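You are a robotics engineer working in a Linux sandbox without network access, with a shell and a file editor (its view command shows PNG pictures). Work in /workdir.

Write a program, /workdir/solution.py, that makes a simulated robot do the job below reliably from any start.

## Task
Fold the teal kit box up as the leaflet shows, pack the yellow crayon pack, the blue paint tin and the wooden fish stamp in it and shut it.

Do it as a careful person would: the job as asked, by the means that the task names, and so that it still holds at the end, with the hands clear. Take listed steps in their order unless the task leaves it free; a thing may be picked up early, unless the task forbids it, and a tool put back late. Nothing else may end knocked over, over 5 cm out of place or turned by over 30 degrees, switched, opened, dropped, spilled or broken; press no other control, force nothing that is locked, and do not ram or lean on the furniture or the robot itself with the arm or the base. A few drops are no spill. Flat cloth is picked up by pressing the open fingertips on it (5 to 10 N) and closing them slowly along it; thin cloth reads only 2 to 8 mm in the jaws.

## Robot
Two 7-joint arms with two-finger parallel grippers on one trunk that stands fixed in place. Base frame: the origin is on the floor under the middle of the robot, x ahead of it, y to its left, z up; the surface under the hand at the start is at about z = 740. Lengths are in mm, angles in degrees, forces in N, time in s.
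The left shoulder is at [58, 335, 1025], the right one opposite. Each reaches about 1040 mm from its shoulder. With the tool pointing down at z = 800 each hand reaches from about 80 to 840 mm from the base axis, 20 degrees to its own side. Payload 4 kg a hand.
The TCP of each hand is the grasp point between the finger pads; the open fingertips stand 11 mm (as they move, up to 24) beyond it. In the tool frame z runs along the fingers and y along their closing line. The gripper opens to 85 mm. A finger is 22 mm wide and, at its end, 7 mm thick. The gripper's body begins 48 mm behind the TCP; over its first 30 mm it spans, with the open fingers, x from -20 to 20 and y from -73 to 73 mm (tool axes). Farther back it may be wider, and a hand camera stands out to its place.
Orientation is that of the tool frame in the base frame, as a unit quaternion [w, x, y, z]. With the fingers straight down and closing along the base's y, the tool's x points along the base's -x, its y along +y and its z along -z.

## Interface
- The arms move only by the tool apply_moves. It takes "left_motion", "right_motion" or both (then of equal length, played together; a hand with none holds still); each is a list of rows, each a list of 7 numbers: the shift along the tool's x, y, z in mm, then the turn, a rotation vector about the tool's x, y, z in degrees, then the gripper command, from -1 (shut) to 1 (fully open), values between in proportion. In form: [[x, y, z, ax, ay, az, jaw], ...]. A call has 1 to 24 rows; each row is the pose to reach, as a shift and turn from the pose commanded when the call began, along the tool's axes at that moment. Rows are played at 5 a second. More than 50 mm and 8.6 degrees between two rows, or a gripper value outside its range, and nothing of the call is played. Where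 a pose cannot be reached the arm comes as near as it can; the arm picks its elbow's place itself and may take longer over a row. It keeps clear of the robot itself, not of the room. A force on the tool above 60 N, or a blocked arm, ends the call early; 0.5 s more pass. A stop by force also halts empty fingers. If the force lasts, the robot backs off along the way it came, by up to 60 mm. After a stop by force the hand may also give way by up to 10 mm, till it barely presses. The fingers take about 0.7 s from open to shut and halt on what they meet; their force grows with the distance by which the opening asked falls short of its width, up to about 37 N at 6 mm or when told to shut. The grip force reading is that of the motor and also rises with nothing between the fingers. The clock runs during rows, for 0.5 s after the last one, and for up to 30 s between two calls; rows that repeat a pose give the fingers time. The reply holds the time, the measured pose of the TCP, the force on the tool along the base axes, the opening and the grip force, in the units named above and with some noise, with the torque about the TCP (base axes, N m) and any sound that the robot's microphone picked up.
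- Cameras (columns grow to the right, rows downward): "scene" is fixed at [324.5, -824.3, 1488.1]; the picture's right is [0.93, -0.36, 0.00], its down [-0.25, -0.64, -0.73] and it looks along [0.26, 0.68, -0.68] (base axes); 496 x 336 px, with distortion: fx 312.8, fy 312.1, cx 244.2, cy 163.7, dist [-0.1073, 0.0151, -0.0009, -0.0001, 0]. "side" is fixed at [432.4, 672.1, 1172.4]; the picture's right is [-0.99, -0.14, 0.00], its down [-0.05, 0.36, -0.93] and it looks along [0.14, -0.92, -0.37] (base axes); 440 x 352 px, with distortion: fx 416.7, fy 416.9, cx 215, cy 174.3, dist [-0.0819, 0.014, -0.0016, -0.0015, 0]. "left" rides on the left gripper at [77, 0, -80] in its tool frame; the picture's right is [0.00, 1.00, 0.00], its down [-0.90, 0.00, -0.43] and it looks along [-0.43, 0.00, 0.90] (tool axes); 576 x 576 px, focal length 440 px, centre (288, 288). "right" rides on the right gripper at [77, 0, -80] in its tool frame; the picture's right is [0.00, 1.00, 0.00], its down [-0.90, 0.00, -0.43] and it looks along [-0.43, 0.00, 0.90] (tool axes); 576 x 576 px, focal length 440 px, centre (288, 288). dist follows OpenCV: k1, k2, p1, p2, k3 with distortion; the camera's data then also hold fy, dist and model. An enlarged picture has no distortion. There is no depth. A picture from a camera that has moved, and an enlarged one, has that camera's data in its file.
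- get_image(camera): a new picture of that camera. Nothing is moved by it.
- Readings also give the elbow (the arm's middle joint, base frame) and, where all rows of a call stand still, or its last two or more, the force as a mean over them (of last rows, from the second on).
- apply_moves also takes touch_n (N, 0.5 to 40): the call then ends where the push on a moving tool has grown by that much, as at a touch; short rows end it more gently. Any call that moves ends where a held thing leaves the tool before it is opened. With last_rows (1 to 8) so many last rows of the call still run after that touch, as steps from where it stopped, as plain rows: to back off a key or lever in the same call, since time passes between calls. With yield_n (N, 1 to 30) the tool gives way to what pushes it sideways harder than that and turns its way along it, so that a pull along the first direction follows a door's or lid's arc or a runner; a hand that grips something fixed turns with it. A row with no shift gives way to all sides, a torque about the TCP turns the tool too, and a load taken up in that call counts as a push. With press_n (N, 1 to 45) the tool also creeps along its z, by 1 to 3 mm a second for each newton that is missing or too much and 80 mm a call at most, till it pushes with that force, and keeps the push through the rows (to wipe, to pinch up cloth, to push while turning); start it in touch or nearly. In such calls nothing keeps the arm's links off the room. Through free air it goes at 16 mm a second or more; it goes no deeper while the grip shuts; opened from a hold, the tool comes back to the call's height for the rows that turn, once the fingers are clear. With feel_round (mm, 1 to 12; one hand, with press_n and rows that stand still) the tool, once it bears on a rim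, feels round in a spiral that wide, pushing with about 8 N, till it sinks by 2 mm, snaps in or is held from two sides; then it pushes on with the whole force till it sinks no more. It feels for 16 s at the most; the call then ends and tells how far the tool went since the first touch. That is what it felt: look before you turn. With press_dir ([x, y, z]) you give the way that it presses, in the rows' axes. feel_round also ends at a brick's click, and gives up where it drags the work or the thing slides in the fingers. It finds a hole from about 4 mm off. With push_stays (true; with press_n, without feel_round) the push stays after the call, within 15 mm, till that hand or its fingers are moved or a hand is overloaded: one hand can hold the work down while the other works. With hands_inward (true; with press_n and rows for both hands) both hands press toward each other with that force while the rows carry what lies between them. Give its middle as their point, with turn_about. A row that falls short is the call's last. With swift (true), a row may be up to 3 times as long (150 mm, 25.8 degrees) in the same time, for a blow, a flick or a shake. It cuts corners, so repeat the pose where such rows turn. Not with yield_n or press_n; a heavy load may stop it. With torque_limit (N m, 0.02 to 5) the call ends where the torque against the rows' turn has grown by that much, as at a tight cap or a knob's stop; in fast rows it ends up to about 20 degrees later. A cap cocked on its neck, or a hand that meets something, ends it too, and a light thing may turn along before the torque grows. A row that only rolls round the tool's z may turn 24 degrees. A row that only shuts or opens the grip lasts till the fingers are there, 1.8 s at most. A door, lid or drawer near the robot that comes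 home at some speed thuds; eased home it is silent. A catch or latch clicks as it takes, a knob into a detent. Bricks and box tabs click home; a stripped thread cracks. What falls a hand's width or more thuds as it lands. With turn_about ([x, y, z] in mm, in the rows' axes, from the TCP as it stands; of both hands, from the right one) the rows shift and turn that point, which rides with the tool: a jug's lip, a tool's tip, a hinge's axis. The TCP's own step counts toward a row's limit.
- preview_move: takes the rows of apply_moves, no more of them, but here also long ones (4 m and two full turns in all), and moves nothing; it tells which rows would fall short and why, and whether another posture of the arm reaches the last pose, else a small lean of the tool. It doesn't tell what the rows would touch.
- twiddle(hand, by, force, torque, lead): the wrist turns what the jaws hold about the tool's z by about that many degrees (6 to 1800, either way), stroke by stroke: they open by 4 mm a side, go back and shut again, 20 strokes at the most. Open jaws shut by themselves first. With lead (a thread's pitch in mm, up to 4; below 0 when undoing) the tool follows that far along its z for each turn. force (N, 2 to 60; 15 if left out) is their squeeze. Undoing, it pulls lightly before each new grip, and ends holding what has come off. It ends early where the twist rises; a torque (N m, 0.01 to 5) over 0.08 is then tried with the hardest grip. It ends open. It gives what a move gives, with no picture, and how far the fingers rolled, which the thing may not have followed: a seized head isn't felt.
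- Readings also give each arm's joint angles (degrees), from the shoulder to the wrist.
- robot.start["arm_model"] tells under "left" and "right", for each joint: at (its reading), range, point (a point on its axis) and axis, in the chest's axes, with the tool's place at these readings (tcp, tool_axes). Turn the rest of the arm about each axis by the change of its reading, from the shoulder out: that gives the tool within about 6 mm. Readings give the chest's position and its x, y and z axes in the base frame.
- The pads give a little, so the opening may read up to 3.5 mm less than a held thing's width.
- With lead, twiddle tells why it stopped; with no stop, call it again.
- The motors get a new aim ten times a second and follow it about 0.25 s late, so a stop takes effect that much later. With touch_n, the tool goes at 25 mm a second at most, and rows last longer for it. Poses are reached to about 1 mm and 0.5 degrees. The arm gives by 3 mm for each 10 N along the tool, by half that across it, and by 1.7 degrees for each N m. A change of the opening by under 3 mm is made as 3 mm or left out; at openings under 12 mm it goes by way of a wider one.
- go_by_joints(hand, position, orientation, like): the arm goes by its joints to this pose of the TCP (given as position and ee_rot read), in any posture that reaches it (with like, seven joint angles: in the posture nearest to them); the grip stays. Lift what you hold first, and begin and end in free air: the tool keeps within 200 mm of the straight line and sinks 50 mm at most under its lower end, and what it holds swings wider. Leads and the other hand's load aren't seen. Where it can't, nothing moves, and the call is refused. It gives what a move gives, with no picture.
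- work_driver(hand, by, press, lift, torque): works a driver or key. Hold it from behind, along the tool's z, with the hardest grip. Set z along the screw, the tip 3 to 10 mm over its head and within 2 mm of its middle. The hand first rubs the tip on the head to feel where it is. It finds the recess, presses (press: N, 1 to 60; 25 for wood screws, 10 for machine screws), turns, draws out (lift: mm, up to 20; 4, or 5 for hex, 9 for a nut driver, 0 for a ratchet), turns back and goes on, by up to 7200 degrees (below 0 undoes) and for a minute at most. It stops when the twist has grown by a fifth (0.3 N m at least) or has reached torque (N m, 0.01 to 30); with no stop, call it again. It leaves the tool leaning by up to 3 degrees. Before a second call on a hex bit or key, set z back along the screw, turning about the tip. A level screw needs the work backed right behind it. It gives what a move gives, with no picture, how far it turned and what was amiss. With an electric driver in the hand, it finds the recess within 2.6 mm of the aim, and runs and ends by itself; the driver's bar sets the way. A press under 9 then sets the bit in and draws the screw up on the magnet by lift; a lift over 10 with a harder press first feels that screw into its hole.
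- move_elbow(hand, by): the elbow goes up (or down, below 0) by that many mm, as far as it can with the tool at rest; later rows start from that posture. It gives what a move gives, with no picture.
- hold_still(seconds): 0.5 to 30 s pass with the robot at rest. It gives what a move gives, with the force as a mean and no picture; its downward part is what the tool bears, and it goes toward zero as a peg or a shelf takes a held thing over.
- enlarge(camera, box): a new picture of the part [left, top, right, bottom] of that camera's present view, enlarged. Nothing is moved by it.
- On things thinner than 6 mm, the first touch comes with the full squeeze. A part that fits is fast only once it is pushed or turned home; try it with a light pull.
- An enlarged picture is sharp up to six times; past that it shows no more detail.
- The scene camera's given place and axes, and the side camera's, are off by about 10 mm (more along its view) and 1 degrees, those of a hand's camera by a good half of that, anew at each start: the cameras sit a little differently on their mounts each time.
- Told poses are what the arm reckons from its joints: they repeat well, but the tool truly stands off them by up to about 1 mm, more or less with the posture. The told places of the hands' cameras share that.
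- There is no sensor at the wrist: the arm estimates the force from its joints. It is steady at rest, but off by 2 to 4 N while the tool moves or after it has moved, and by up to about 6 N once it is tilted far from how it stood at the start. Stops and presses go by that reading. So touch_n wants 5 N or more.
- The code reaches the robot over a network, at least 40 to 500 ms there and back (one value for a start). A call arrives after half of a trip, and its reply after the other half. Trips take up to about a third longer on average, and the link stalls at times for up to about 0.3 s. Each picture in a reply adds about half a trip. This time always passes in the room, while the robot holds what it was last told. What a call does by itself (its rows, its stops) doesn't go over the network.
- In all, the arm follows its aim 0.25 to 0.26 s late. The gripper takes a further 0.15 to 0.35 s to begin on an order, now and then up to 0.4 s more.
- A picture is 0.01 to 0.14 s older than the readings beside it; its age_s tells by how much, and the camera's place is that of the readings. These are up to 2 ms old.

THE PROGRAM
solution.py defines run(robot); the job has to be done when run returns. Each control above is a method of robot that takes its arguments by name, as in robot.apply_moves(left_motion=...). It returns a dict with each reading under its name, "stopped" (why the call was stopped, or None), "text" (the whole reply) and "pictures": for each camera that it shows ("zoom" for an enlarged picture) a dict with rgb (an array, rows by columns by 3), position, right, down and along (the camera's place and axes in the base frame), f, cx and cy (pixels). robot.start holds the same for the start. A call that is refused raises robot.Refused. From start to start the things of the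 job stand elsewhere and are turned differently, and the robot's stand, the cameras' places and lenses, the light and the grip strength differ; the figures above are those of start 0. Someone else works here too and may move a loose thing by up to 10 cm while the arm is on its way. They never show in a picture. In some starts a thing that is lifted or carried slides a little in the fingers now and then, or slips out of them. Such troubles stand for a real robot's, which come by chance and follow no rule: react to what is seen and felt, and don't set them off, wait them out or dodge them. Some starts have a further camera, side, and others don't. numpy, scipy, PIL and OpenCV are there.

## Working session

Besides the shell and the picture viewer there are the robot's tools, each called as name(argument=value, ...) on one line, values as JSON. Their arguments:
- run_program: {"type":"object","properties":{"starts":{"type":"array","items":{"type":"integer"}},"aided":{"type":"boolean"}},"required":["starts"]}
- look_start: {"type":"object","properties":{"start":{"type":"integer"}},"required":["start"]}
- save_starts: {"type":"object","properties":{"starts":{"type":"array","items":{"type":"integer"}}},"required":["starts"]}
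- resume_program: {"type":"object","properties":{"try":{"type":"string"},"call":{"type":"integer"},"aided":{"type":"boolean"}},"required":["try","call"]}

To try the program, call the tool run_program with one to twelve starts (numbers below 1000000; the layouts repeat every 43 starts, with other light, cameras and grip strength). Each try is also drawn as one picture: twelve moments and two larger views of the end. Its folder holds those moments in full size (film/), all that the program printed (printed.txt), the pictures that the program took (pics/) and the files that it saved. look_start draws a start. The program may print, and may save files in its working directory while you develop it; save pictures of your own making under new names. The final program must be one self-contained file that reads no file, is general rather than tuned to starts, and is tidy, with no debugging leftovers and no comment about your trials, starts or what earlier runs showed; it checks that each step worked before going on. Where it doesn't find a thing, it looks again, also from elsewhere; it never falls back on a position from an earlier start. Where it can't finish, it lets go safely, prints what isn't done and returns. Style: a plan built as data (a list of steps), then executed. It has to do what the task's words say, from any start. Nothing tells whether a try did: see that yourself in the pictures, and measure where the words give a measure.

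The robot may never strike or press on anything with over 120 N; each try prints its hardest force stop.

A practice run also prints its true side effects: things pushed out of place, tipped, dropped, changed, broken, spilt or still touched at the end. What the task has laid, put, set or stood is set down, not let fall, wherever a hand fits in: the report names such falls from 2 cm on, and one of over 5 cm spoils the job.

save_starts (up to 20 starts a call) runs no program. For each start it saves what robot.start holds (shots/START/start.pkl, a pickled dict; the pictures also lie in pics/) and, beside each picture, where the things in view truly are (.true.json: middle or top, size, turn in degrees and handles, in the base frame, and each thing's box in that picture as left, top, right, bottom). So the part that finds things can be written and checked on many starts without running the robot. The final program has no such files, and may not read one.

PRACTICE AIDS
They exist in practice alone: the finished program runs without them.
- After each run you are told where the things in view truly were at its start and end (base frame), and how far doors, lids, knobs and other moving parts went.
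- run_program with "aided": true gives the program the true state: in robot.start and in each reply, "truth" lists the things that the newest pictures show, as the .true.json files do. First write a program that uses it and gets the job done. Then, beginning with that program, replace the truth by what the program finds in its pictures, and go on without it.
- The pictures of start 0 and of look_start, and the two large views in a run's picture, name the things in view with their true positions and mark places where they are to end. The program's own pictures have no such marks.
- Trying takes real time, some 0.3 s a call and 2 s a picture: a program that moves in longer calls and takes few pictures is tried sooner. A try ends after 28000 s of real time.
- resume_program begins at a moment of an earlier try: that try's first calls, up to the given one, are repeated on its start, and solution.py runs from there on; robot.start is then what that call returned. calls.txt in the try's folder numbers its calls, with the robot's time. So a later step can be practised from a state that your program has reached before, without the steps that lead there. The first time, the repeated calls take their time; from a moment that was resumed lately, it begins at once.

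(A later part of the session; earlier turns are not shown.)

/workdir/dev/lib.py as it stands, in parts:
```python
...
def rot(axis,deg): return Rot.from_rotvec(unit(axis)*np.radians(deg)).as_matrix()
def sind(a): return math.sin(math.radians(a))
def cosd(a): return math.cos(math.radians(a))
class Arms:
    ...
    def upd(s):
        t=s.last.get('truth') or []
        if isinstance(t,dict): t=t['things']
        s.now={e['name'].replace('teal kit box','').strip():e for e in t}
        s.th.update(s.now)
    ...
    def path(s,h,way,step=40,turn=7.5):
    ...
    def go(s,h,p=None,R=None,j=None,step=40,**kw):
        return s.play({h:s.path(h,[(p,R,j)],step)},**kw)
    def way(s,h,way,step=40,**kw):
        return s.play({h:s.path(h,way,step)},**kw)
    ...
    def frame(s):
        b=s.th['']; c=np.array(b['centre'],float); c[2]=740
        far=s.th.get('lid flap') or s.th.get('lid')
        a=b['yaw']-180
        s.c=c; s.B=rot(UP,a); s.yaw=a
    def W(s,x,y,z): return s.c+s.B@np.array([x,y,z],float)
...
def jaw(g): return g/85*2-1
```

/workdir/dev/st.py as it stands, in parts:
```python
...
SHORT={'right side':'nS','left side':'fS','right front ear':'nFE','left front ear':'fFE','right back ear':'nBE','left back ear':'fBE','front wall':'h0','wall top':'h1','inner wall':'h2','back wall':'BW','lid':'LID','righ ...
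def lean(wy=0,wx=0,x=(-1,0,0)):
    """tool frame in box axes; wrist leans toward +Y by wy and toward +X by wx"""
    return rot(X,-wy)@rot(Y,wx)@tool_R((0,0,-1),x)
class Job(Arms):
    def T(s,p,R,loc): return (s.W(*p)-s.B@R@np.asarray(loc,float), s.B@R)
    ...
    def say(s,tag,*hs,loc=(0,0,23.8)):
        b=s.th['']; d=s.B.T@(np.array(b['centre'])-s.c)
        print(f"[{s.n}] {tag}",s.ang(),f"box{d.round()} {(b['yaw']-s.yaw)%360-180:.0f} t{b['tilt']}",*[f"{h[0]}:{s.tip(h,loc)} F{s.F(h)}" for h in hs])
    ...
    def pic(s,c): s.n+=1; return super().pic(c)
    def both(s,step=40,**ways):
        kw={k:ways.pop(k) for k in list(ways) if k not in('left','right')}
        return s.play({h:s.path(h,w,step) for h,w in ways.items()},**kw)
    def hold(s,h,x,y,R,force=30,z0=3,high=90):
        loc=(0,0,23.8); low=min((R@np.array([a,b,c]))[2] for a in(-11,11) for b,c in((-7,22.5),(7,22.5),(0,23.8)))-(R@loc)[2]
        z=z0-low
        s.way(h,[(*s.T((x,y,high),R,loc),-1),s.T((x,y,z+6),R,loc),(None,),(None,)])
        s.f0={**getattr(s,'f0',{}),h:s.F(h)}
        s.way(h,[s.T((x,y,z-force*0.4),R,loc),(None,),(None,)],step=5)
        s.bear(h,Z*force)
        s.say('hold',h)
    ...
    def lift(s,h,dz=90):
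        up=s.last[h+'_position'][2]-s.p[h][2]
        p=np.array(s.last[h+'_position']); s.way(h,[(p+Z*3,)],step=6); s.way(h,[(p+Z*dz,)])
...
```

View /workdir/start0/pics/000_scene.png

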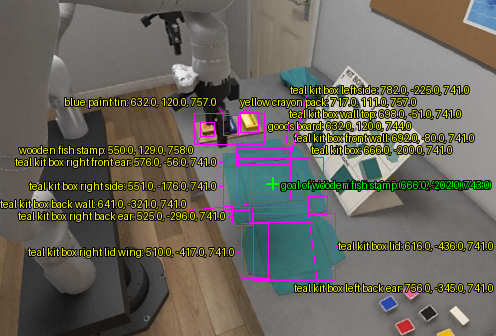

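View /workdir/dev/r002.png

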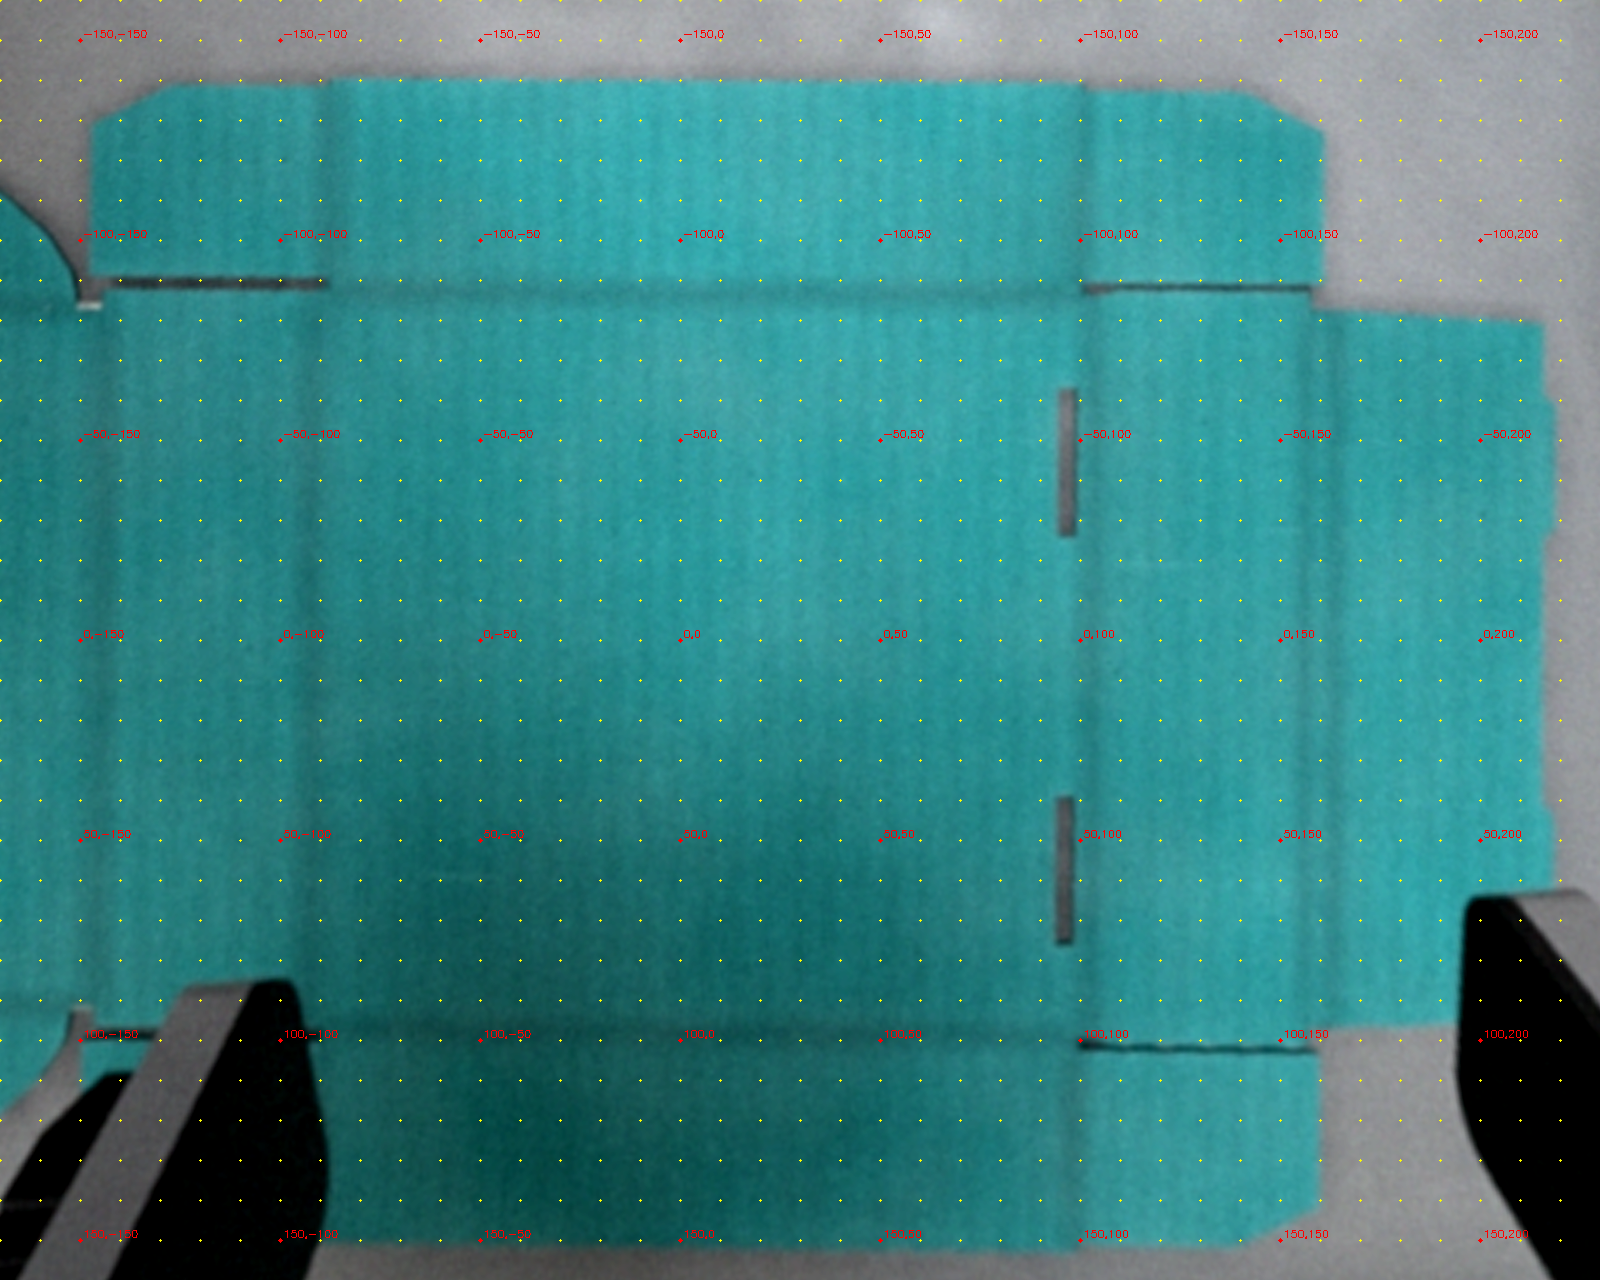

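View /workdir/runs/034_start11/film.png

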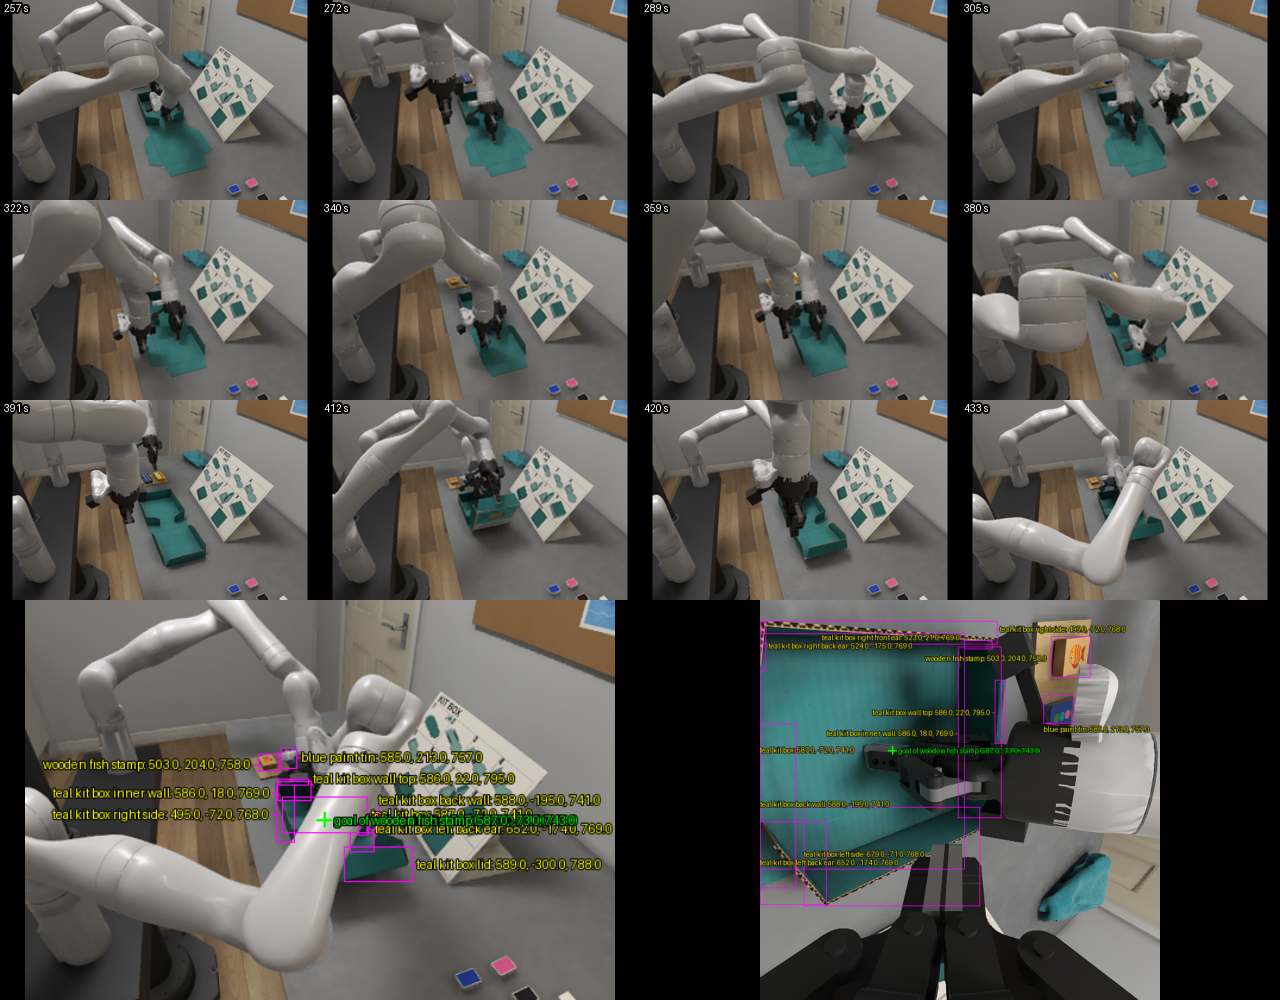

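```bash
cd /workdir; cat >> dev/st.py <<'EOF'
def ear2(A,sx,sy,h,R,top=165,r=42,z=8,e0=-70):
    Hh=np.array([91.5*sx,93.2*sy,0])
    def at(e):
        d=np.array([-sx*sind(e),sy*cosd(e),0]); n=np.array([sx*cosd(e),sy*sind(e),0])
        return A.T(Hh+d*r+n*(1.5+11*abs(n[0])+7.5*abs(n[1]))+Z*np.interp(e,(20,100),(z,z+14)),R,(0,0,23.8))
    a=at(e0)
    A.way(h,[(a[0]+Z*85,a[1],-1),a])
    for e0,e1 in((e0,90),(90,140),(140,top)):
        A.way(h,[at(e) for e in np.linspace(e0,e1,int((e1-e0)/8)+1)[1:]]+[(None,),(None,)]); A.say(f'ear {e1}',h)
    A.way(h,[at(e) for e in np.linspace(top,60,8)[1:]]+[(at(60)[0]+Z*75,)]); A.say('ear rel')
EOF
cat > solution.py <<'EOF'
import sys; sys.path.insert(0,'/workdir/dev')
from st import *
def run(robot):
    A=Job(robot); A.frame()
    for k in ('right front ear','left front ear','wall top','front wall','inner wall'): del SHORT[k]
    A.hold('left',0,10,lean(28),25,high=110)
    ear2(A,1,-1,'right',lean(-10),top=172,e0=40); ear2(A,-1,-1,'right',lean(-10),top=172,e0=40)
    h='right'; H=np.array([0,-96.5,1.5]); top=60
    def at(a,pull=0):
        r=rot(X,-a); return A.T(H+r@np.array([0,-236-pull,36.]),lean(a*0.8),(0,0,0))
    A.way(h,[(A.W(0,-332.5,150),A.B@lean(),jaw(30)),at(0)])
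    A.way(h,[(None,None,-1),(None,),(None,)]); A.say(f'grip {A.last["right_finger_gap"]}',h)
    for a0,a1 in((0,20),(20,35),(35,top)):
        A.way(h,[at(a,2) for a in np.linspace(a0,a1,8)[1:]]+[(None,),(None,)]); A.say(a1,h)
    A.way(h,[at(a,0) for a in np.linspace(top,28,8)[1:]]); A.way(h,[(None,None,jaw(30)),(None,),(None,)]); A.say('open',h)
    A.way(h,[(A.p[h]-A.R[h][:,2]*70,)]); A.say('off')
    A.go('right',A.W(-150,-400,300),A.B@lean()); A.pic('scene'); print('N',A.n)
EOF
```

```text
(no output)
```

resume_program(try="033_start11", call=162, aided=true)

```text
start 11: the program ran to its end; ended at 447 s after 25 calls; force stops 0; side effects: kitbox roll is still touched; picture: runs/035_start11/film.png
truly, at the start (base frame, mm): teal kit box middle [579.0, -87.0, 741.0], turned -179.0 degrees; yellow crayon pack middle [670.0, 222.0, 757.0], turned -84.0 degrees; teal kit box inside top [579.0, -88.0, 743.0], turned -179.0 degrees; blue paint tin middle [585.0, 213.0, 757.0], turned -84.0 degrees; wooden fish stamp middle [503.0, 204.0, 758.0], turned -84.0 degrees; teal kit box right side middle [461.0, -88.0, 741.0], turned to 0.0 degrees (shut 90.0, open 0.0); teal kit box right back ear middle [463.0, -211.0, 741.0], turned to 0.0 degrees (shut 90.0, open 0.0); goods board middle [585.0, 213.0, 744.0], turned -84.0 degrees; teal kit box back wall middle [581.0, -210.0, 741.0], turned to -0.0 degrees (shut 90.0, open 0.0); teal kit box right front ear middle [460.0, 35.0, 741.0], turned to -0.0 degrees (shut 90.0, open 0.0); teal kit box inner wall middle [577.0, 96.0, 741.0], turned to -0.0 degrees (shut 90.0, open 0.0); teal kit box right lid wing middle [474.0, -333.0, 741.0], turned to 0.0 degrees (shut 90.0, open 0.0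); teal kit box wall top middle [577.0, 67.0, 741.0], turned to -0.0 degrees (shut 90.0, open 0.0); teal kit box front wall middle [578.0, 37.0, 741.0], turned to -0.0 degrees (shut 90.0, open 0.0); teal kit box lid middle [582.0, -328.0, 741.0], turned to 0.0 degrees (shut 90.0, open 0.0); teal kit box left side middle [697.0, -85.0, 741.0], turned to 0.0 degrees (shut 90.0, open 0.0)
truly, at the end (base frame, mm): teal kit box middle [584.0, -89.0, 741.0], turned -179.0 degrees; yellow crayon pack middle [670.0, 222.0, 757.0], turned -84.0 degrees; teal kit box inside top [584.0, -91.0, 743.0], turned -179.0 degrees; blue paint tin middle [585.0, 213.0, 757.0], turned -84.0 degrees; wooden fish stamp middle [503.0, 204.0, 758.0], turned -84.0 degrees; teal kit box inner wall middle [582.0, 0.0, 768.0], turned to 84.9 degrees (shut 90.0, open 0.0); teal kit box wall top middle [582.0, 3.0, 794.0], turned to 94.3 degrees (shut 90.0, open 0.0); teal kit box front wall middle [582.0, 7.0, 768.0], turned to 90.3 degrees (shut 90.0, open 0.0); teal kit box left side middle [675.0, -87.0, 768.0], turned to 90.0 degrees (shut 90.0, open 0.0); teal kit box right side middle [492.0, -91.0, 768.0], turned to 89.9 degrees (shut 90.0, open 0.0); teal kit box right front ear middle [520.0, 3.0, 768.0], turned to 89.8 degrees (shut 90.0, open 0.0); teal kit box left back ear middle [648.0, -181.0, 768.0], turned to 89.7 degrees (shut 90.0, open 0.0); teal kit box right back ear middle [523.0, -182.0, 768.0], turned to 93.2 degrees (shut 90.0, open 0.0); teal kit box back wall middle [586.0, -212.0, 745.0], turned to 6.8 degrees (shut 90.0, open 0.0); teal kit box lid middle [589.0, -326.0, 774.0], turned to 9.6 degrees (shut 90.0, open 0.0); teal kit box left lid wing middle [676.0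, -322.0, 795.0], turned to 88.8 degrees (shut 90.0, open 0.0)
truly, parts that move: teal kit box right side turns from 90 (shut) to 0 (open) degrees: 0 at the start, 0 to 89.9 on the way, 89.9 at the end; teal kit box right back ear turns from 90 (shut) to 0 (open) degrees: 0 at the start, 0 to 172 on the way, 93.2 at the end; teal kit box back wall turns from 90 (shut) to 0 (open) degrees: -0 at the start, -0.1 to 6.8 on the way, 6.8 at the end; teal kit box right front ear turns from 90 (shut) to 0 (open) degrees: -0 at the start, -0 to 90 on the way, 89.8 at the end; teal kit box inner wall turns from 90 (shut) to 0 (open) degrees: -0 at the start, -0 to 97.4 on the way, 84.9 at the end; teal kit box right lid wing turns from 90 (shut) to 0 (open) degrees: 0 at the start, 0 to 88.4 on the way, 88.3 at the end; teal kit box wall top turns from 90 (shut) to 0 (open) degrees: -0 at the start, -0 to 94.3 on the way, 94.3 at the end; teal kit box front wall turns from 90 (shut) to 0 (open) degrees: -0 at the start, -0 to 90.5 on the way, 90.3 at the end
NOT RESTORED
[5] hold fS=90 nS=90 nW=88 fBE=70 nBE=70 box[0. 0. 1.] 0 t0 l:[ 2.4  8.5 10.2] F[-1.   3.1 32.8]
[7] ear 90 fS=90 nS=90 nW=88 fBE=94 nBE=70 fW=89 box[0. 0. 1.] 0 t0 r:[  49.  -102.8   19.8] F[-0.6 -0.5 -1.9]
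[8] ear 140 fS=90 nS=90 nW=88 fBE=138 nBE=70 fW=89 box[0. 0. 1.] 0 t0 r:[ 52.2 -70.7  21.8] F[ 1.3 -0.3 -2.9]
[9] ear 172 fS=90 nS=90 nW=88 fBE=171 nBE=70 fW=89 box[0. 0. 1.] 0 t0 r:[ 71.5 -54.2  21.2] F[1.6 0.4 1.1]
[10] ear rel fS=90 nS=90 nW=88 fBE=90 nBE=70 fW=89 box[0. 0. 1.] 0 t0
[12] ear 90 fS=90 nS=90 nW=88 fBE=90 nBE=94 fW=89 box[0. 0. 1.] 0 t0 r:[ -50.2 -103.    20.1] F[ 1.5 -1.  -1.6]
[13] ear 140 fS=90 nS=90 nW=88 fBE=90 nBE=138 fW=89 box[0. 0. 1.] 0 t0 r:[-53.9 -71.6  21.3] F[ 2.3 -1.2 -1.3]
[14] ear 172 fS=90 nS=90 nW=88 fBE=90 nBE=172 fW=89 box[0. 0. 1.] 0 t0 r:[-72.9 -53.8  20.5] F[ 1.2 -0.4 -0.9]
[15] ear rel fS=90 nS=90 nW=88 fBE=90 nBE=93 fW=89 box[0. 0. 1.] 0 t0
[17] grip 2.9 fS=90 nS=90 nW=88 fBE=90 nBE=93 fW=89 FL=90 box[0. 0. 1.] 0 t0 r:[  -0.5 -333.1   14. ] F[-0.3 -1.5  0.2]
[18] 20 fS=90 nS=90 nW=88 fBE=90 nBE=93 LID=11 fW=89 FL=84 box[0. 0. 1.] 0 t0 r:[  -0.4 -314.6   93.8] F[-1.1 -1.6 -3. ]
[19] 35 fS=90 nS=90 nW=88 fBE=90 nBE=93 LID=24 fW=89 FL=78 box[0. 0. 2.] 0 t0 r:[  -0.5 -281.5  146.2] F[-0.8 -2.7 -2.4]
[20] 60 fS=90 nS=90 nW=88 fBE=90 nBE=93 LID=33 fW=89 FL=71 box[0. 0. 1.] 0 t0 r:[  -0.8 -201.6  208.9] F[ 1.5 -1.4 -2.8]
[22] open fS=90 nS=90 nW=88 fBE=90 nBE=93 LID=10 fW=89 FL=81 box[0. 0. 1.] 0 t0 r:[  -0.2 -298.4  122.2] F[ 1.6 -0.3 -2.6]
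[23] off fS=90 nS=90 nW=88 fBE=90 nBE=93 BW=7 LID=10 fW=89 FL=81 box[0. 0. 1.] 0 t0
N 25
```

```bash
cd /workdir; cat >> dev/st.py <<'EOF'
def u(a): return np.array([0,-cosd(a),sind(a)])
def lid_pt(bw,l,d,t=0):
    """point d along the lid from its hinge, t off its inner side"""
    return np.array([0,-96.5,1.5])+53*u(bw)+d*u(bw+l)+t*u(bw+l+90)
def back_up(A,l0=-50):
    h='right'; A.frame(); A.hold('left',20,-30,lean(28),25,high=110); A.frame()
    def at(bw,l,t=20.5): return A.T(lid_pt(bw,l,115,t)-87*X,lean(l0+bw+l,x=(0,1,0)),(0,0,23.8))
    A.go(h,A.W(-87,-300,200),A.B@lean(x=(0,1,0))); A.pic('scene')
    A.way(h,[(*at(0,0,90),jaw(30)),at(0,0)])
    A.way(h,[(None,None,-1),(None,),(None,)]); A.say(f'grip {A.last["right_finger_gap"]}',h)
    for a0,a1 in((0,30),(30,60),(60,90)):
        A.way(h,[at(a,-a/9) for a in np.linspace(a0,a1,6)[1:]]+[(None,),(None,)]); A.say(a1,h)
    A.way(h,[at(a,-a/9) for a in np.linspace(90,42,8)[1:]]); A.way(h,[(None,None,jaw(30)),(None,),(None,)]); A.say('open',h)
    A.way(h,[at(42,-4,100)]); A.say('off')
    A.lift('left')
def shut(A,d=150):
    h='right'; A.frame(); loc=(0,5,23)
    A.way('left',[A.T((0,125,120),lean(50),(0,0,23.8)),A.T((0,104,30),lean(50),(0,0,23.8))])
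    def at(bw,l,t=-1.5): return A.T(lid_pt(bw,l,d,t),lean(np.interp(bw+l,(38,180),(-70,-20))),loc)
    A.j[h]=-1
    A.way(h,[(A.W(0,-400,300),A.B@lean(-30)),A.T((0,-370,90),lean(-70),loc),at(28,0)])
    P=[(28,0),(40,0),(55,10),(66,20),(72,30),(79,45),(85,60),(88,70),(90,76),(90,82),(90,90)]
    for a,b in zip(P,P[1:]):
        A.way(h,[at(*np.add(np.multiply(a,1-k),np.multiply(b,k))) for k in (1/3,2/3,1)]+[(None,)],step=10); A.say(b,h)
EOF
cat > solution.py <<'EOF'
import sys; sys.path.insert(0,'/workdir/dev')
from st import *
def run(robot):
    A=Job(robot); A.frame()
    for k in ('right front ear','left front ear','wall top','front wall','inner wall'): del SHORT[k]
    A.lift('left'); back_up(A); A.pic('scene'); print('N',A.n)
    shut(A); A.pic('scene')
EOF
```

```text
(no output)
```

resume_program(try="035_start11", call=177, aided=true)

```text
start 11: the program ran to its end; ended at 493 s after 33 calls; force stops 0; side effects: none; picture: runs/036_start11/film.png
truly, at the start (base frame, mm): teal kit box middle [579.0, -87.0, 741.0], turned -179.0 degrees; yellow crayon pack middle [670.0, 222.0, 757.0], turned -84.0 degrees; teal kit box inside top [579.0, -88.0, 743.0], turned -179.0 degrees; blue paint tin middle [585.0, 213.0, 757.0], turned -84.0 degrees; wooden fish stamp middle [503.0, 204.0, 758.0], turned -84.0 degrees; teal kit box right side middle [461.0, -88.0, 741.0], turned to 0.0 degrees (shut 90.0, open 0.0); teal kit box right back ear middle [463.0, -211.0, 741.0], turned to 0.0 degrees (shut 90.0, open 0.0); goods board middle [585.0, 213.0, 744.0], turned -84.0 degrees; teal kit box back wall middle [581.0, -210.0, 741.0], turned to -0.0 degrees (shut 90.0, open 0.0); teal kit box right front ear middle [460.0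, 35.0, 741.0], turned to -0.0 degrees (shut 90.0, open 0.0); teal kit box inner wall middle [577.0, 96.0, 741.0], turned to -0.0 degrees (shut 90.0, open 0.0); teal kit box right lid wing middle [474.0, -333.0, 741.0], turned to 0.0 degrees (shut 90.0, open 0.0); teal kit box wall top middle [577.0, 67.0, 741.0], turned to -0.0 degrees (shut 90.0, open 0.0); teal kit box front wall middle [578.0, 37.0, 741.0], turned to -0.0 degrees (shut 90.0, open 0.0); teal kit box lid middle [582.0, -328.0, 741.0], turned to 0.0 degrees (shut 90.0, open 0.0); teal kit box left side middle [697.0, -85.0, 741.0], turned to 0.0 degrees (shut 90.0, open 0.0)
truly, at the end (base frame, mm): teal kit box middle [584.0, -85.0, 741.0], turned -179.0 degrees; yellow crayon pack middle [670.0, 222.0, 757.0], turned -84.0 degrees; teal kit box inside top [584.0, -87.0, 743.0], turned -179.0 degrees; blue paint tin middle [585.0, 213.0, 757.0], turned -84.0 degrees; wooden fish stamp middle [503.0, 204.0, 758.0], turned -84.0 degrees; teal kit box wall top middle [582.0, 8.0, 794.0], turned to 93.6 degrees (shut 90.0, open 0.0); teal kit box front wall middle [582.0, 12.0, 768.0], turned to 89.5 degrees (shut 90.0, open 0.0); teal kit box inner wall middle [582.0, 4.0, 768.0], turned to 85.6 degrees (shut 90.0, open 0.0); teal kit box right front ear middle [520.0, 7.0, 768.0], turned to 89.6 degrees (shut 90.0, open 0.0); teal kit box left side middle [675.0, -84.0, 768.0], turned to 90.0 degrees (shut 90.0, open 0.0); teal kit box right side middle [492.0, -87.0, 768.0], turned to 89.9 degrees (shut 90.0, open 0.0); teal kit box left back ear middle [648.0, -178.0, 768.0], turned to 89.5 degrees (shut 90.0, open 0.0); teal kit box right back ear middle [523.0, -178.0, 768.0], turned to 92.9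 degrees (shut 90.0, open 0.0); teal kit box back wall middle [586.0, -207.0, 750.0], turned to 18.2 degrees (shut 90.0, open 0.0); goods board middle [585.0, 213.0, 744.0], turned -84.0 degrees; teal kit box lid middle [588.0, -320.0, 783.0], turned to -2.4 degrees (shut 90.0, open 0.0)
truly, parts that move: teal kit box right side turns from 90 (shut) to 0 (open) degrees: 0 at the start, 0 to 89.9 on the way, 89.9 at the end; teal kit box right back ear turns from 90 (shut) to 0 (open) degrees: 0 at the start, 0 to 172 on the way, 92.9 at the end; teal kit box back wall turns from 90 (shut) to 0 (open) degrees: -0 at the start, -0.1 to 80.7 on the way, 18.2 at the end; teal kit box right front ear turns from 90 (shut) to 0 (open) degrees: -0 at the start, -0 to 90 on the way, 89.6 at the end; teal kit box inner wall turns from 90 (shut) to 0 (open) degrees: -0 at the start, -0 to 97.4 on the way, 85.6 at the end; teal kit box right lid wing turns from 90 (shut) to 0 (open) degrees: 0 at the start, 0 to 90 on the way, 88.4 at the end; teal kit box wall top turns from 90 (shut) to 0 (open) degrees: -0 at the start, -0 to 94.3 on the way, 93.6 at the end; teal kit box front wall turns from 90 (shut) to 0 (open) degrees: -0 at the start, -0 to 90.5 on the way, 89.5 at the end
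restored /workdir/runs/035_start11/state.pkl
[7] hold fS=90 nS=90 nW=88 fBE=90 nBE=93 fW=89 box[0. 0. 1.] 0 t0 l:[ 20.6 -30.4   3.8] F[-1.5  2.3 22.5]
[11] grip 3.1 fS=90 nS=90 nW=90 fBE=90 nBE=93 fW=89 FL=90 box[-0. -1.  1.] 0 t0 r:[ -86.8 -265.7   22.3] F[ 2.5 -0.2  0.1]
[12] 30 fS=90 nS=90 nW=90 fBE=90 nBE=93 BW=25 LID=3 fW=89 FL=90 box[-0. -1.  1.] 0 t0 r:[ -87.5 -237.    97.1] F[ 3.  -0.6 -3.3]
[13] 60 fS=90 nS=90 nW=90 fBE=90 nBE=93 BW=53 LID=3 fW=89 FL=90 box[-0. -1.  1.] 0 t0 r:[ -87.7 -176.   151.5] F[ 3.5 -0.8 -2.9]
[14] 90 fS=90 nS=90 nW=90 fBE=90 nBE=93 BW=81 LID=3 fW=89 FL=90 box[-0. -1.  1.] 0 t0 r:[-87.5 -97.5 171.4] F[ 2.7 -1.8 -2.6]
[16] open fS=90 nS=90 nW=88 fBE=90 nBE=93 BW=23 fW=89 FL=90 box[-0. -1.  1.] 0 t0 r:[ -88.1 -214.9  123. ] F[ 1.6  0.5 -0.6]
[17] off fS=90 nS=90 nW=88 fBE=90 nBE=93 BW=23 fW=89 FL=90 box[-0. -1.  1.] 0 t0
N 20
  TEXT ['right hand out of reach, approached as far as the arm can: row 19 (row 19: joint 6, 7 at its end (1 is at the shoulder); short by 24.0 mm and 5.0 degrees)']
  SHORT right [ -0.4 -93.   17.9]
[23] (40, 0) fS=90 nS=90 nW=88 fBE=90 nBE=93 BW=23 LID=-2 fW=89 FL=90 box[0. 4. 1.] 0 t0 r:[   1.5 -253.9  126.4] F[-0.2 -1.   0.7]
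[24] (55, 10) fS=90 nS=90 nW=88 fBE=90 nBE=93 BW=23 LID=-2 fW=89 FL=90 box[0. 4. 1.] 0 t0 r:[   1.1 -193.4  176.1] F[ 0.4 -1.6 -0.3]
[25] (66, 20) fS=90 nS=90 nW=88 fBE=90 nBE=93 BW=23 LID=-2 fW=89 FL=90 box[0. 4. 1.] 0 t0 r:[   1.5 -132.7  195.7] F[ 0.6 -1.9 -0.5]
[26] (72, 30) fS=90 nS=90 nW=88 fBE=90 nBE=93 BW=18 LID=-2 fW=89 FL=90 box[0. 4. 1.] 0 t0 r:[  2.1 -86.4 195.4] F[-0.2 -2.3 -1.3]
[27] (79, 45) fS=90 nS=90 nW=88 fBE=90 nBE=93 BW=18 LID=-2 fW=89 FL=90 box[0. 4. 1.] 0 t0 r:[  1.9 -27.3 176. ] F[ 0.7 -0.4  0. ]
[28] (85, 60) fS=90 nS=90 nW=88 fBE=90 nBE=93 BW=18 LID=-2 fW=89 FL=90 box[0. 4. 1.] 0 t0 r:[  2.   16.9 139.3] F[ 1.5 -1.   0.2]
[29] (88, 70) fS=90 nS=90 nW=88 fBE=90 nBE=93 BW=18 LID=-2 fW=89 FL=90 box[0. 4. 1.] 0 t0 r:[  2.4  35.6 109.5] F[ 2.2 -0.5 -0.7]
[30] (90, 76) fS=90 nS=90 nW=88 fBE=90 nBE=93 BW=18 LID=-2 fW=89 FL=90 box[0. 4. 1.] 0 t0 r:[ 2.9 43.9 90.6] F[ 1.7 -1.   0.1]
[31] (90, 82) fS=90 nS=90 nW=88 fBE=90 nBE=93 BW=18 LID=-2 fW=89 FL=90 box[0. 4. 1.] 0 t0 r:[ 2.8 47.1 74.6] F[-0.2 -1.8  0.5]
[32] (90, 90) fS=90 nS=90 nW=88 fBE=90 nBE=93 BW=18 LID=-2 fW=89 FL=90 box[0. 4. 1.] 0 t0 r:[ 2.9 49.5 54.6] F[ 0.1 -0.9 -1.9]
```

```bash
cd /workdir; cat >> dev/st.py <<'EOF'
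def shut(A):
    h='right'; A.frame(); loc=(0,5,23)
    A.way('left',[A.T((0,125,120),lean(50),(0,0,23.8)),A.T((0,106,30),lean(50),(0,0,23.8))])
    def at(bw,l,d,t=-1.5): return A.T(lid_pt(bw,l,d,t),lean(np.interp(bw+l,(100,180),(-45,-20))),loc)
    A.j[h]=-1
    A.way(h,[(A.W(0,-400,250),A.B@lean(-30)),A.T((0,-370,60),lean(-45),loc),A.T((0,-345,20),lean(-45),loc),at(4,0,162)])
    P=[(4,0,162),(25,0,162),(45,5,160),(55,10,140),(66,20,110),(72,30,110),(79,45,115),(85,60,120),(88,70,125),(90,76,130),(90,82,130),(90,90,130)]
    for a,b in zip(P,P[1:]):
        A.way(h,[at(*np.add(np.multiply(a,1-k),np.multiply(b,k))) for k in (1/3,2/3,1)]+[(None,)],step=10); A.say(b,h)
EOF
cat > solution.py <<'EOF'
import sys; sys.path.insert(0,'/workdir/dev')
from st import *
def run(robot):
    A=Job(robot); A.frame()
    for k in ('right front ear','left front ear','wall top','front wall','inner wall'): del SHORT[k]
    shut(A); A.pic('scene'); A.pic('left')
EOF
```

```text
(no output)
```

resume_program(try="036_start11", call=197, aided=true)

```text
start 11: the program ran to its end; ended at 494 s after 15 calls; force stops 0; side effects: kitbox front is still touched; kitbox lid is still touched; picture: runs/037_start11/film.png
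truly, at the start (base frame, mm): teal kit box middle [579.0, -87.0, 741.0], turned -179.0 degrees; yellow crayon pack middle [670.0, 222.0, 757.0], turned -84.0 degrees; teal kit box inside top [579.0, -88.0, 743.0], turned -179.0 degrees; blue paint tin middle [585.0, 213.0, 757.0], turned -84.0 degrees; wooden fish stamp middle [503.0, 204.0, 758.0], turned -84.0 degrees; teal kit box right side middle [461.0, -88.0, 741.0], turned to 0.0 degrees (shut 90.0, open 0.0); teal kit box right back ear middle [463.0, -211.0, 741.0], turned to 0.0 degrees (shut 90.0, open 0.0); goods board middle [585.0, 213.0, 744.0], turned -84.0 degrees; teal kit box back wall middle [581.0, -210.0, 741.0], turned to -0.0 degrees (shut 90.0, open 0.0); teal kit box right front ear middle [460.0, 35.0, 741.0], turned to -0.0 degrees (shut 90.0, open 0.0); teal kit box inner wall middle [577.0, 96.0, 741.0], turned to -0.0 degrees (shut 90.0, open 0.0); teal kit box right lid wing middle [474.0, -333.0, 741.0], turned to 0.0 degrees (shut 90.0, open 0.0); teal kit box wall top middle [577.0, 67.0, 741.0], turned to -0.0 degrees (shut 90.0, open 0.0); teal kit box front wall middle [578.0, 37.0, 741.0], turned to -0.0 degrees (shut 90.0, open 0.0); teal kit box lid middle [582.0, -328.0, 741.0], turned to 0.0 degrees (shut 90.0, open 0.0); teal kit box left side middle [697.0, -85.0, 741.0], turned to 0.0 degrees (shut 90.0, open 0.0)
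truly, at the end (base frame, mm): teal kit box middle [583.0, -82.0, 741.0], turned -179.0 degrees; yellow crayon pack middle [670.0, 222.0, 757.0], turned -84.0 degrees; teal kit box inside top [584.0, -84.0, 743.0], turned -179.0 degrees; blue paint tin middle [585.0, 213.0, 757.0], turned -84.0 degrees; wooden fish stamp middle [503.0, 204.0, 758.0], turned -84.0 degrees; teal kit box wall top middle [582.0, 11.0, 794.0], turned to 94.9 degrees (shut 90.0, open 0.0); teal kit box front wall middle [582.0, 15.0, 768.0], turned to 89.4 degrees (shut 90.0, open 0.0); teal kit box lid middle [584.0, -89.0, 817.0], turned to 75.3 degrees (shut 90.0, open 0.0); teal kit box lid flap middle [582.0, 5.0, 818.0], turned to 88.3 degrees (shut 90.0, open 0.0); teal kit box left lid wing middle [671.0, -79.0, 797.0], turned to 88.8 degrees (shut 90.0, open 0.0); teal kit box right lid wing middle [496.0, -82.0, 797.0], turned to 88.4 degrees (shut 90.0, open 0.0); teal kit box left side middle [675.0, -80.0, 768.0], turned to 90.0 degrees (shut 90.0, open 0.0); teal kit box right side middle [492.0, -84.0, 768.0], turned to 89.9 degrees (shut 90.0, open 0.0); teal kit box back wall middle [585.0, -178.0, 768.0], turned to 90.6 degrees (shut 90.0, open 0.0); teal kit box left back ear middle [648.0, -172.0, 768.0], turned to 94.1 degrees (shut 90.0, open 0.0); teal kit box right back ear middle [523.0, -174.0, 768.0], turned to 94.4 degrees (shut 90.0, open 0.0)
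truly, parts that move: teal kit box right side turns from 90 (shut) to 0 (open) degrees: 0 at the start, 0 to 89.9 on the way, 89.9 at the end; teal kit box right back ear turns from 90 (shut) to 0 (open) degrees: 0 at the start, 0 to 94.4 on the way, 94.4 at the end; teal kit box back wall turns from 90 (shut) to 0 (open) degrees: -0 at the start, -0 to 90.6 on the way, 90.6 at the end; teal kit box right front ear turns from 90 (shut) to 0 (open) degrees: -0 at the start, -0 to -0 on the way, -0 at the end; teal kit box inner wall turns from 90 (shut) to 0 (open) degrees: -0 at the start, -0 to 85 on the way, 84.3 at the end; teal kit box right lid wing turns from 90 (shut) to 0 (open) degrees: 0 at the start, 0 to 90 on the way, 88.4 at the end; teal kit box wall top turns from 90 (shut) to 0 (open) degrees: -0 at the start, -0 to 94.9 on the way, 94.9 at the end; teal kit box front wall turns from 90 (shut) to 0 (open) degrees: -0 at the start, -0 to 90.4 on the way, 89.4 at the end
NOT RESTORED
[3] (25, 0, 162) fS=90 fBE=90 nBE=93 nS=90 nW=88 BW=30 FL=90 fW=89 box[0. 0. 1.] 0 t0 r:[  -0.1 -295.4   87.3] F[ 0.3 -0.8 -0.5]
[4] (45, 5, 160) fS=90 fBE=90 nBE=93 nS=90 nW=88 BW=48 LID=2 FL=90 fW=89 box[0. 3. 3.] 0 t1 r:[  -0.2 -241.1  157. ] F[0.9 1.5 0. ]
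[5] (55, 10, 140) fS=90 fBE=90 nBE=93 nS=90 nW=88 BW=59 LID=4 FL=90 fW=89 box[-1.  6.  2.] 0 t0 r:[  -0.4 -190.5  166.9] F[ 0.8 -0.6 -0.2]
[6] (66, 20, 110) fS=90 fBE=90 nBE=93 nS=90 nW=88 BW=74 LID=6 FL=90 fW=89 box[0. 6. 2.] 0 t0 r:[  -0.1 -130.2  155.4] F[-0.  -0.7 -0.8]
[7] (72, 30, 110) fS=90 fBE=90 nBE=93 nS=90 nW=88 BW=85 LID=7 FL=90 fW=89 box[-1.  6.  2.] 0 t0 r:[ -0.1 -94.6 155.3] F[ 0.9 -1.2 -0.1]
[8] (79, 45, 115) fS=90 fBE=90 nBE=93 nS=90 nW=88 BW=90 LID=26 FL=90 fW=89 box[-1.  7.  2.] 0 t0 r:[ -0.5 -47.8 145.5] F[ 0.8 -2.1 -0.5]
[9] (85, 60, 120) fS=90 fBE=90 nBE=93 nS=90 nW=88 BW=90 LID=52 FL=90 fW=89 box[-1.  6.  2.] 0 t0 r:[ -0.4  -7.9 120.5] F[ 2.1 -1.5 -0.2]
[10] (88, 70, 125) fS=90 fBE=90 nBE=93 nS=90 nW=88 BW=90 LID=67 FL=90 fW=89 box[-1.  6.  1.] 0 t0 r:[ 0.1 12.1 99.4] F[ 1.5 -0.4  0.1]
[11] (90, 76, 130) fS=90 fBE=90 nBE=93 nS=90 nW=88 BW=90 LID=75 FL=90 fW=89 box[-1.  6.  1.] 0 t0 r:[-0.7 24.2 85.3] F[ 2.  -2.5  4.1]
[12] (90, 82, 130) fS=90 fBE=90 nBE=93 nS=90 nW=88 BW=91 LID=75 FL=89 fW=89 box[-1.  7.  1.] 0 t0 r:[-0.4 25.  84.6] F[ -3.4 -10.5  23.3]
[13] (90, 90, 130) fS=90 fBE=94 nBE=93 nS=90 nW=88 BW=91 LID=75 FL=89 fW=89 box[-1.  7.  1.] 0 t0 r:[-0.3 25.4 84. ] F[-12.6 -15.3  49.8]
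```

```bash
cd /workdir; cat >> dev/st.py <<'EOF'
def tuck(A):
    h='right'; loc=(0,5,23); lo=(0,0,23.8)
    def at(l,d,t=-1.5): return A.T(lid_pt(90,l,d,t),lean(np.interp(90+l,(100,180),(-45,-20))),loc)
    def fl(l,push): return A.T(lid_pt(90,l,184.5-push+4,19),lean(55),lo)
    A.frame(); A.way(h,[at(64,120),(None,)],step=10); A.say('64',h)
    A.way('left',[A.T((0,120,40),lean(50),lo),A.T((0,120,110),lean(55),lo),fl(64,-8),(None,)]); A.say('near','left')
    A.way('left',[fl(64,7),(None,)],step=4); A.say('in','left')
    for ls in((68,72),(76,80)):
        A.both(step=10,left=[fl(l,7) for l in ls]+[(None,)],right=[at(l,125) for l in ls]+[(None,)]); A.say(ls,'left',h)
    A.way('left',[(A.p['left']+A.B@Y*30+Z*10,),(A.p['left']+A.B@Y*100+Z*80,)]); A.say('left off')
    for l in (85,88,90,91,92):
        A.way(h,[at(l,135),(None,),(None,)],step=4); A.say(l,h)
    A.way(h,[(A.p[h]+Z*100,)],step=10); A.say('off')
    for k in range(3): A.last=A.r.hold_still(seconds=10); A.upd(); A.say('wait')
EOF
cat > solution.py <<'EOF'
import sys; sys.path.insert(0,'/workdir/dev')
from st import *
def run(robot):
    A=Job(robot); A.frame()
    for k in ('right front ear','left front ear','wall top','front wall','inner wall'): del SHORT[k]
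    A.pic('scene'); tuck(A); A.pic('scene'); A.pic('left')
EOF
```

```text
(no output)
```

resume_program(try="037_start11", call=206, aided=true)

```text
start 11: the program ran to its end; ended at 542 s after 18 calls; force stops 0; side effects: kitbox lid is still touched; picture: runs/038_start11/film.png
truly, at the start (base frame, mm): teal kit box middle [579.0, -87.0, 741.0], turned -179.0 degrees; yellow crayon pack middle [670.0, 222.0, 757.0], turned -84.0 degrees; teal kit box inside top [579.0, -88.0, 743.0], turned -179.0 degrees; blue paint tin middle [585.0, 213.0, 757.0], turned -84.0 degrees; wooden fish stamp middle [503.0, 204.0, 758.0], turned -84.0 degrees; teal kit box right side middle [461.0, -88.0, 741.0], turned to 0.0 degrees (shut 90.0, open 0.0); teal kit box right back ear middle [463.0, -211.0, 741.0], turned to 0.0 degrees (shut 90.0, open 0.0); goods board middle [585.0, 213.0, 744.0], turned -84.0 degrees; teal kit box back wall middle [581.0, -210.0, 741.0], turned to -0.0 degrees (shut 90.0, open 0.0); teal kit box right front ear middle [460.0, 35.0, 741.0], turned to -0.0 degrees (shut 90.0, open 0.0); teal kit box inner wall middle [577.0, 96.0, 741.0], turned to -0.0 degrees (shut 90.0, open 0.0); teal kit box right lid wing middle [474.0, -333.0, 741.0], turned to 0.0 degrees (shut 90.0, open 0.0); teal kit box wall top middle [577.0, 67.0, 741.0], turned to -0.0 degrees (shut 90.0, open 0.0); teal kit box front wall middle [578.0, 37.0, 741.0], turned to -0.0 degrees (shut 90.0, open 0.0); teal kit box lid middle [582.0, -328.0, 741.0], turned to 0.0 degrees (shut 90.0, open 0.0); teal kit box left side middle [697.0, -85.0, 741.0], turned to 0.0 degrees (shut 90.0, open 0.0)
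truly, at the end (base frame, mm): teal kit box middle [583.0, -85.0, 741.0], turned -179.0 degrees; yellow crayon pack middle [670.0, 222.0, 757.0], turned -84.0 degrees; teal kit box inside top [583.0, -87.0, 743.0], turned -179.0 degrees; blue paint tin middle [585.0, 213.0, 757.0], turned -84.0 degrees; wooden fish stamp middle [503.0, 204.0, 758.0], turned -84.0 degrees; teal kit box lid flap middle [582.0, -23.0, 876.0], turned to 89.9 degrees (shut 90.0, open 0.0); teal kit box lid middle [584.0, -111.0, 844.0], turned to 63.4 degrees (shut 90.0, open 0.0); teal kit box right lid wing middle [496.0, -98.0, 829.0], turned to 88.3 degrees (shut 90.0, open 0.0); teal kit box left lid wing middle [671.0, -95.0, 829.0], turned to 88.8 degrees (shut 90.0, open 0.0); teal kit box wall top middle [581.0, 8.0, 794.0], turned to 94.2 degrees (shut 90.0, open 0.0); teal kit box inner wall middle [581.0, 5.0, 768.0], turned to 85.0 degrees (shut 90.0, open 0.0); teal kit box front wall middle [581.0, 12.0, 768.0], turned to 89.5 degrees (shut 90.0, open 0.0); teal kit box right side middle [492.0, -87.0, 768.0], turned to 89.8 degrees (shut 90.0, open 0.0); teal kit box left side middle [675.0, -83.0, 768.0], turned to 89.9 degrees (shut 90.0, open 0.0); goods board middle [585.0, 213.0, 744.0], turned -84.0 degrees; teal kit box back wall middle [585.0, -185.0, 768.0], turned to 83.4 degrees (shut 90.0, open 0.0)
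truly, parts that move: teal kit box right side turns from 90 (shut) to 0 (open) degrees: 0 at the start, 0 to 89.9 on the way, 89.8 at the end; teal kit box right back ear turns from 90 (shut) to 0 (open) degrees: 0 at the start, 0 to 93.2 on the way, 89.2 at the end; teal kit box back wall turns from 90 (shut) to 0 (open) degrees: -0 at the start, -0 to 90.5 on the way, 83.4 at the end; teal kit box right front ear turns from 90 (shut) to 0 (open) degrees: -0 at the start, -0 to -0 on the way, -0 at the end; teal kit box inner wall turns from 90 (shut) to 0 (open) degrees: -0 at the start, -0 to 85 on the way, 85 at the end; teal kit box right lid wing turns from 90 (shut) to 0 (open) degrees: 0 at the start, 0 to 88.4 on the way, 88.3 at the end; teal kit box wall top turns from 90 (shut) to 0 (open) degrees: -0 at the start, -0 to 94.2 on the way, 94.2 at the end; teal kit box front wall turns from 90 (shut) to 0 (open) degrees: -0 at the start, -0 to 89.5 on the way, 89.5 at the end
restored /workdir/runs/037_start11/state.pkl
[2] 64 fS=90 fBE=90 nBE=93 nS=90 nW=88 BW=90 LID=64 FL=90 fW=89 box[0. 0. 1.] 0 t0 r:[ -0.4   6.2 104.9] F[ 2.5 -1.4 -0.1]
[3] near fS=90 fBE=90 nBE=93 nS=90 nW=88 BW=90 LID=64 FL=90 fW=89 box[0. 2. 1.] 0 t0 l:[  0.5  89.7 122.5] F[0.  1.1 0.7]
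[4] in fS=90 fBE=90 nBE=93 nS=90 nW=88 BW=90 LID=65 FL=100 fW=89 box[0. 1. 1.] 0 t0 l:[  0.7  75.  116.4] F[2.5 5.4 0.5]
[5] (68, 72) fS=90 fBE=90 nBE=93 nS=90 nW=88 BW=90 LID=73 FL=105 fW=89 box[0. 0. 1.] 0 t0 l:[ 0.4 82.1 92.1] F[-0.1  2.8  1.4] r:[-0.7 17.5 90.9] F[ 0.2 -0.4  2.7]
[6] (76, 80) fS=90 fBE=90 nBE=93 nS=90 nW=88 BW=89 LID=83 FL=94 fW=89 box[-0. -2.  1.] 0 t0 l:[ 0.1 85.4 66.6] F[-0.1  2.   1. ] r:[-0.4 22.  73.8] F[ 1.9 -0.7  0.7]
[7] left off fS=90 fBE=90 nBE=93 nS=90 nW=88 BW=89 LID=83 FL=94 fW=89 box[-0. -2.  1.] 0 t0
[8] 85 fS=90 fBE=90 nBE=93 nS=90 nW=88 BW=90 LID=87 FL=93 fW=89 box[-0. -2.  1.] 0 t0 r:[-0.5 33.2 64.1] F[ 0.2 -1.1  0.6]
[9] 88 fS=90 fBE=90 nBE=93 nS=90 nW=88 BW=90 LID=90 FL=91 fW=89 box[-0. -2.  1.] 0 t0 r:[-0.2 33.7 56.9] F[ 2.2 -0.6  1.3]
[10] 90 fS=90 fBE=90 nBE=93 nS=90 nW=88 BW=90 LID=92 FL=90 fW=89 box[-0. -2.  1.] 0 t0 r:[-0.4 33.4 52.6] F[ 1.8 -2.4  0.3]
[11] 91 fS=90 fBE=90 nBE=93 nS=90 nW=88 BW=90 LID=92 FL=90 fW=89 box[-0. -2.  1.] 0 t0 r:[-0.4 33.4 52.3] F[ 1.  -2.9  2.9]
[12] 92 fS=90 fBE=90 nBE=93 nS=90 nW=88 BW=90 LID=92 FL=90 fW=89 box[-0. -2.  1.] 0 t0 r:[-0.5 33.4 51.9] F[ 0.1 -3.6  5.9]
[13] off fS=90 fBE=90 nBE=89 nS=90 nW=88 BW=83 LID=64 FL=90 fW=89 box[-0. -2.  1.] 0 t0
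[13] wait fS=90 fBE=90 nBE=89 nS=90 nW=88 BW=83 LID=63 FL=90 fW=89 box[-0. -2.  1.] 0 t0
[13] wait fS=90 fBE=90 nBE=89 nS=90 nW=88 BW=83 LID=63 FL=90 fW=89 box[-0. -2.  1.] 0 t0
[13] wait fS=90 fBE=90 nBE=89 nS=90 nW=88 BW=83 LID=63 FL=90 fW=89 box[-0. -2.  1.] 0 t0
```

```bash
cd /workdir; cat > solution.py <<'EOF'
import sys; sys.path.insert(0,'/workdir/dev')
from st import *
def run(robot):
    A=Job(robot); A.frame(); h='right'
    for k in ('right front ear','left front ear','wall top','front wall','inner wall'): del SHORT[k]
    A.way(h,[(A.p[h]-Z*5,),(None,)],step=3); A.say('press',h)
    for k in range(4): A.last=A.r.hold_still(seconds=30); A.upd(); A.say('wait')
    A.way(h,[(A.p[h]+Z*15,)],step=3); A.say('off')
    A.way(h,[(A.p[h]+Z*200-A.B@Y*250,)],step=20); A.say('off')
    for k in range(2): A.last=A.r.hold_still(seconds=20); A.upd(); A.say('wait')
EOF
```

```text
(no output)
```

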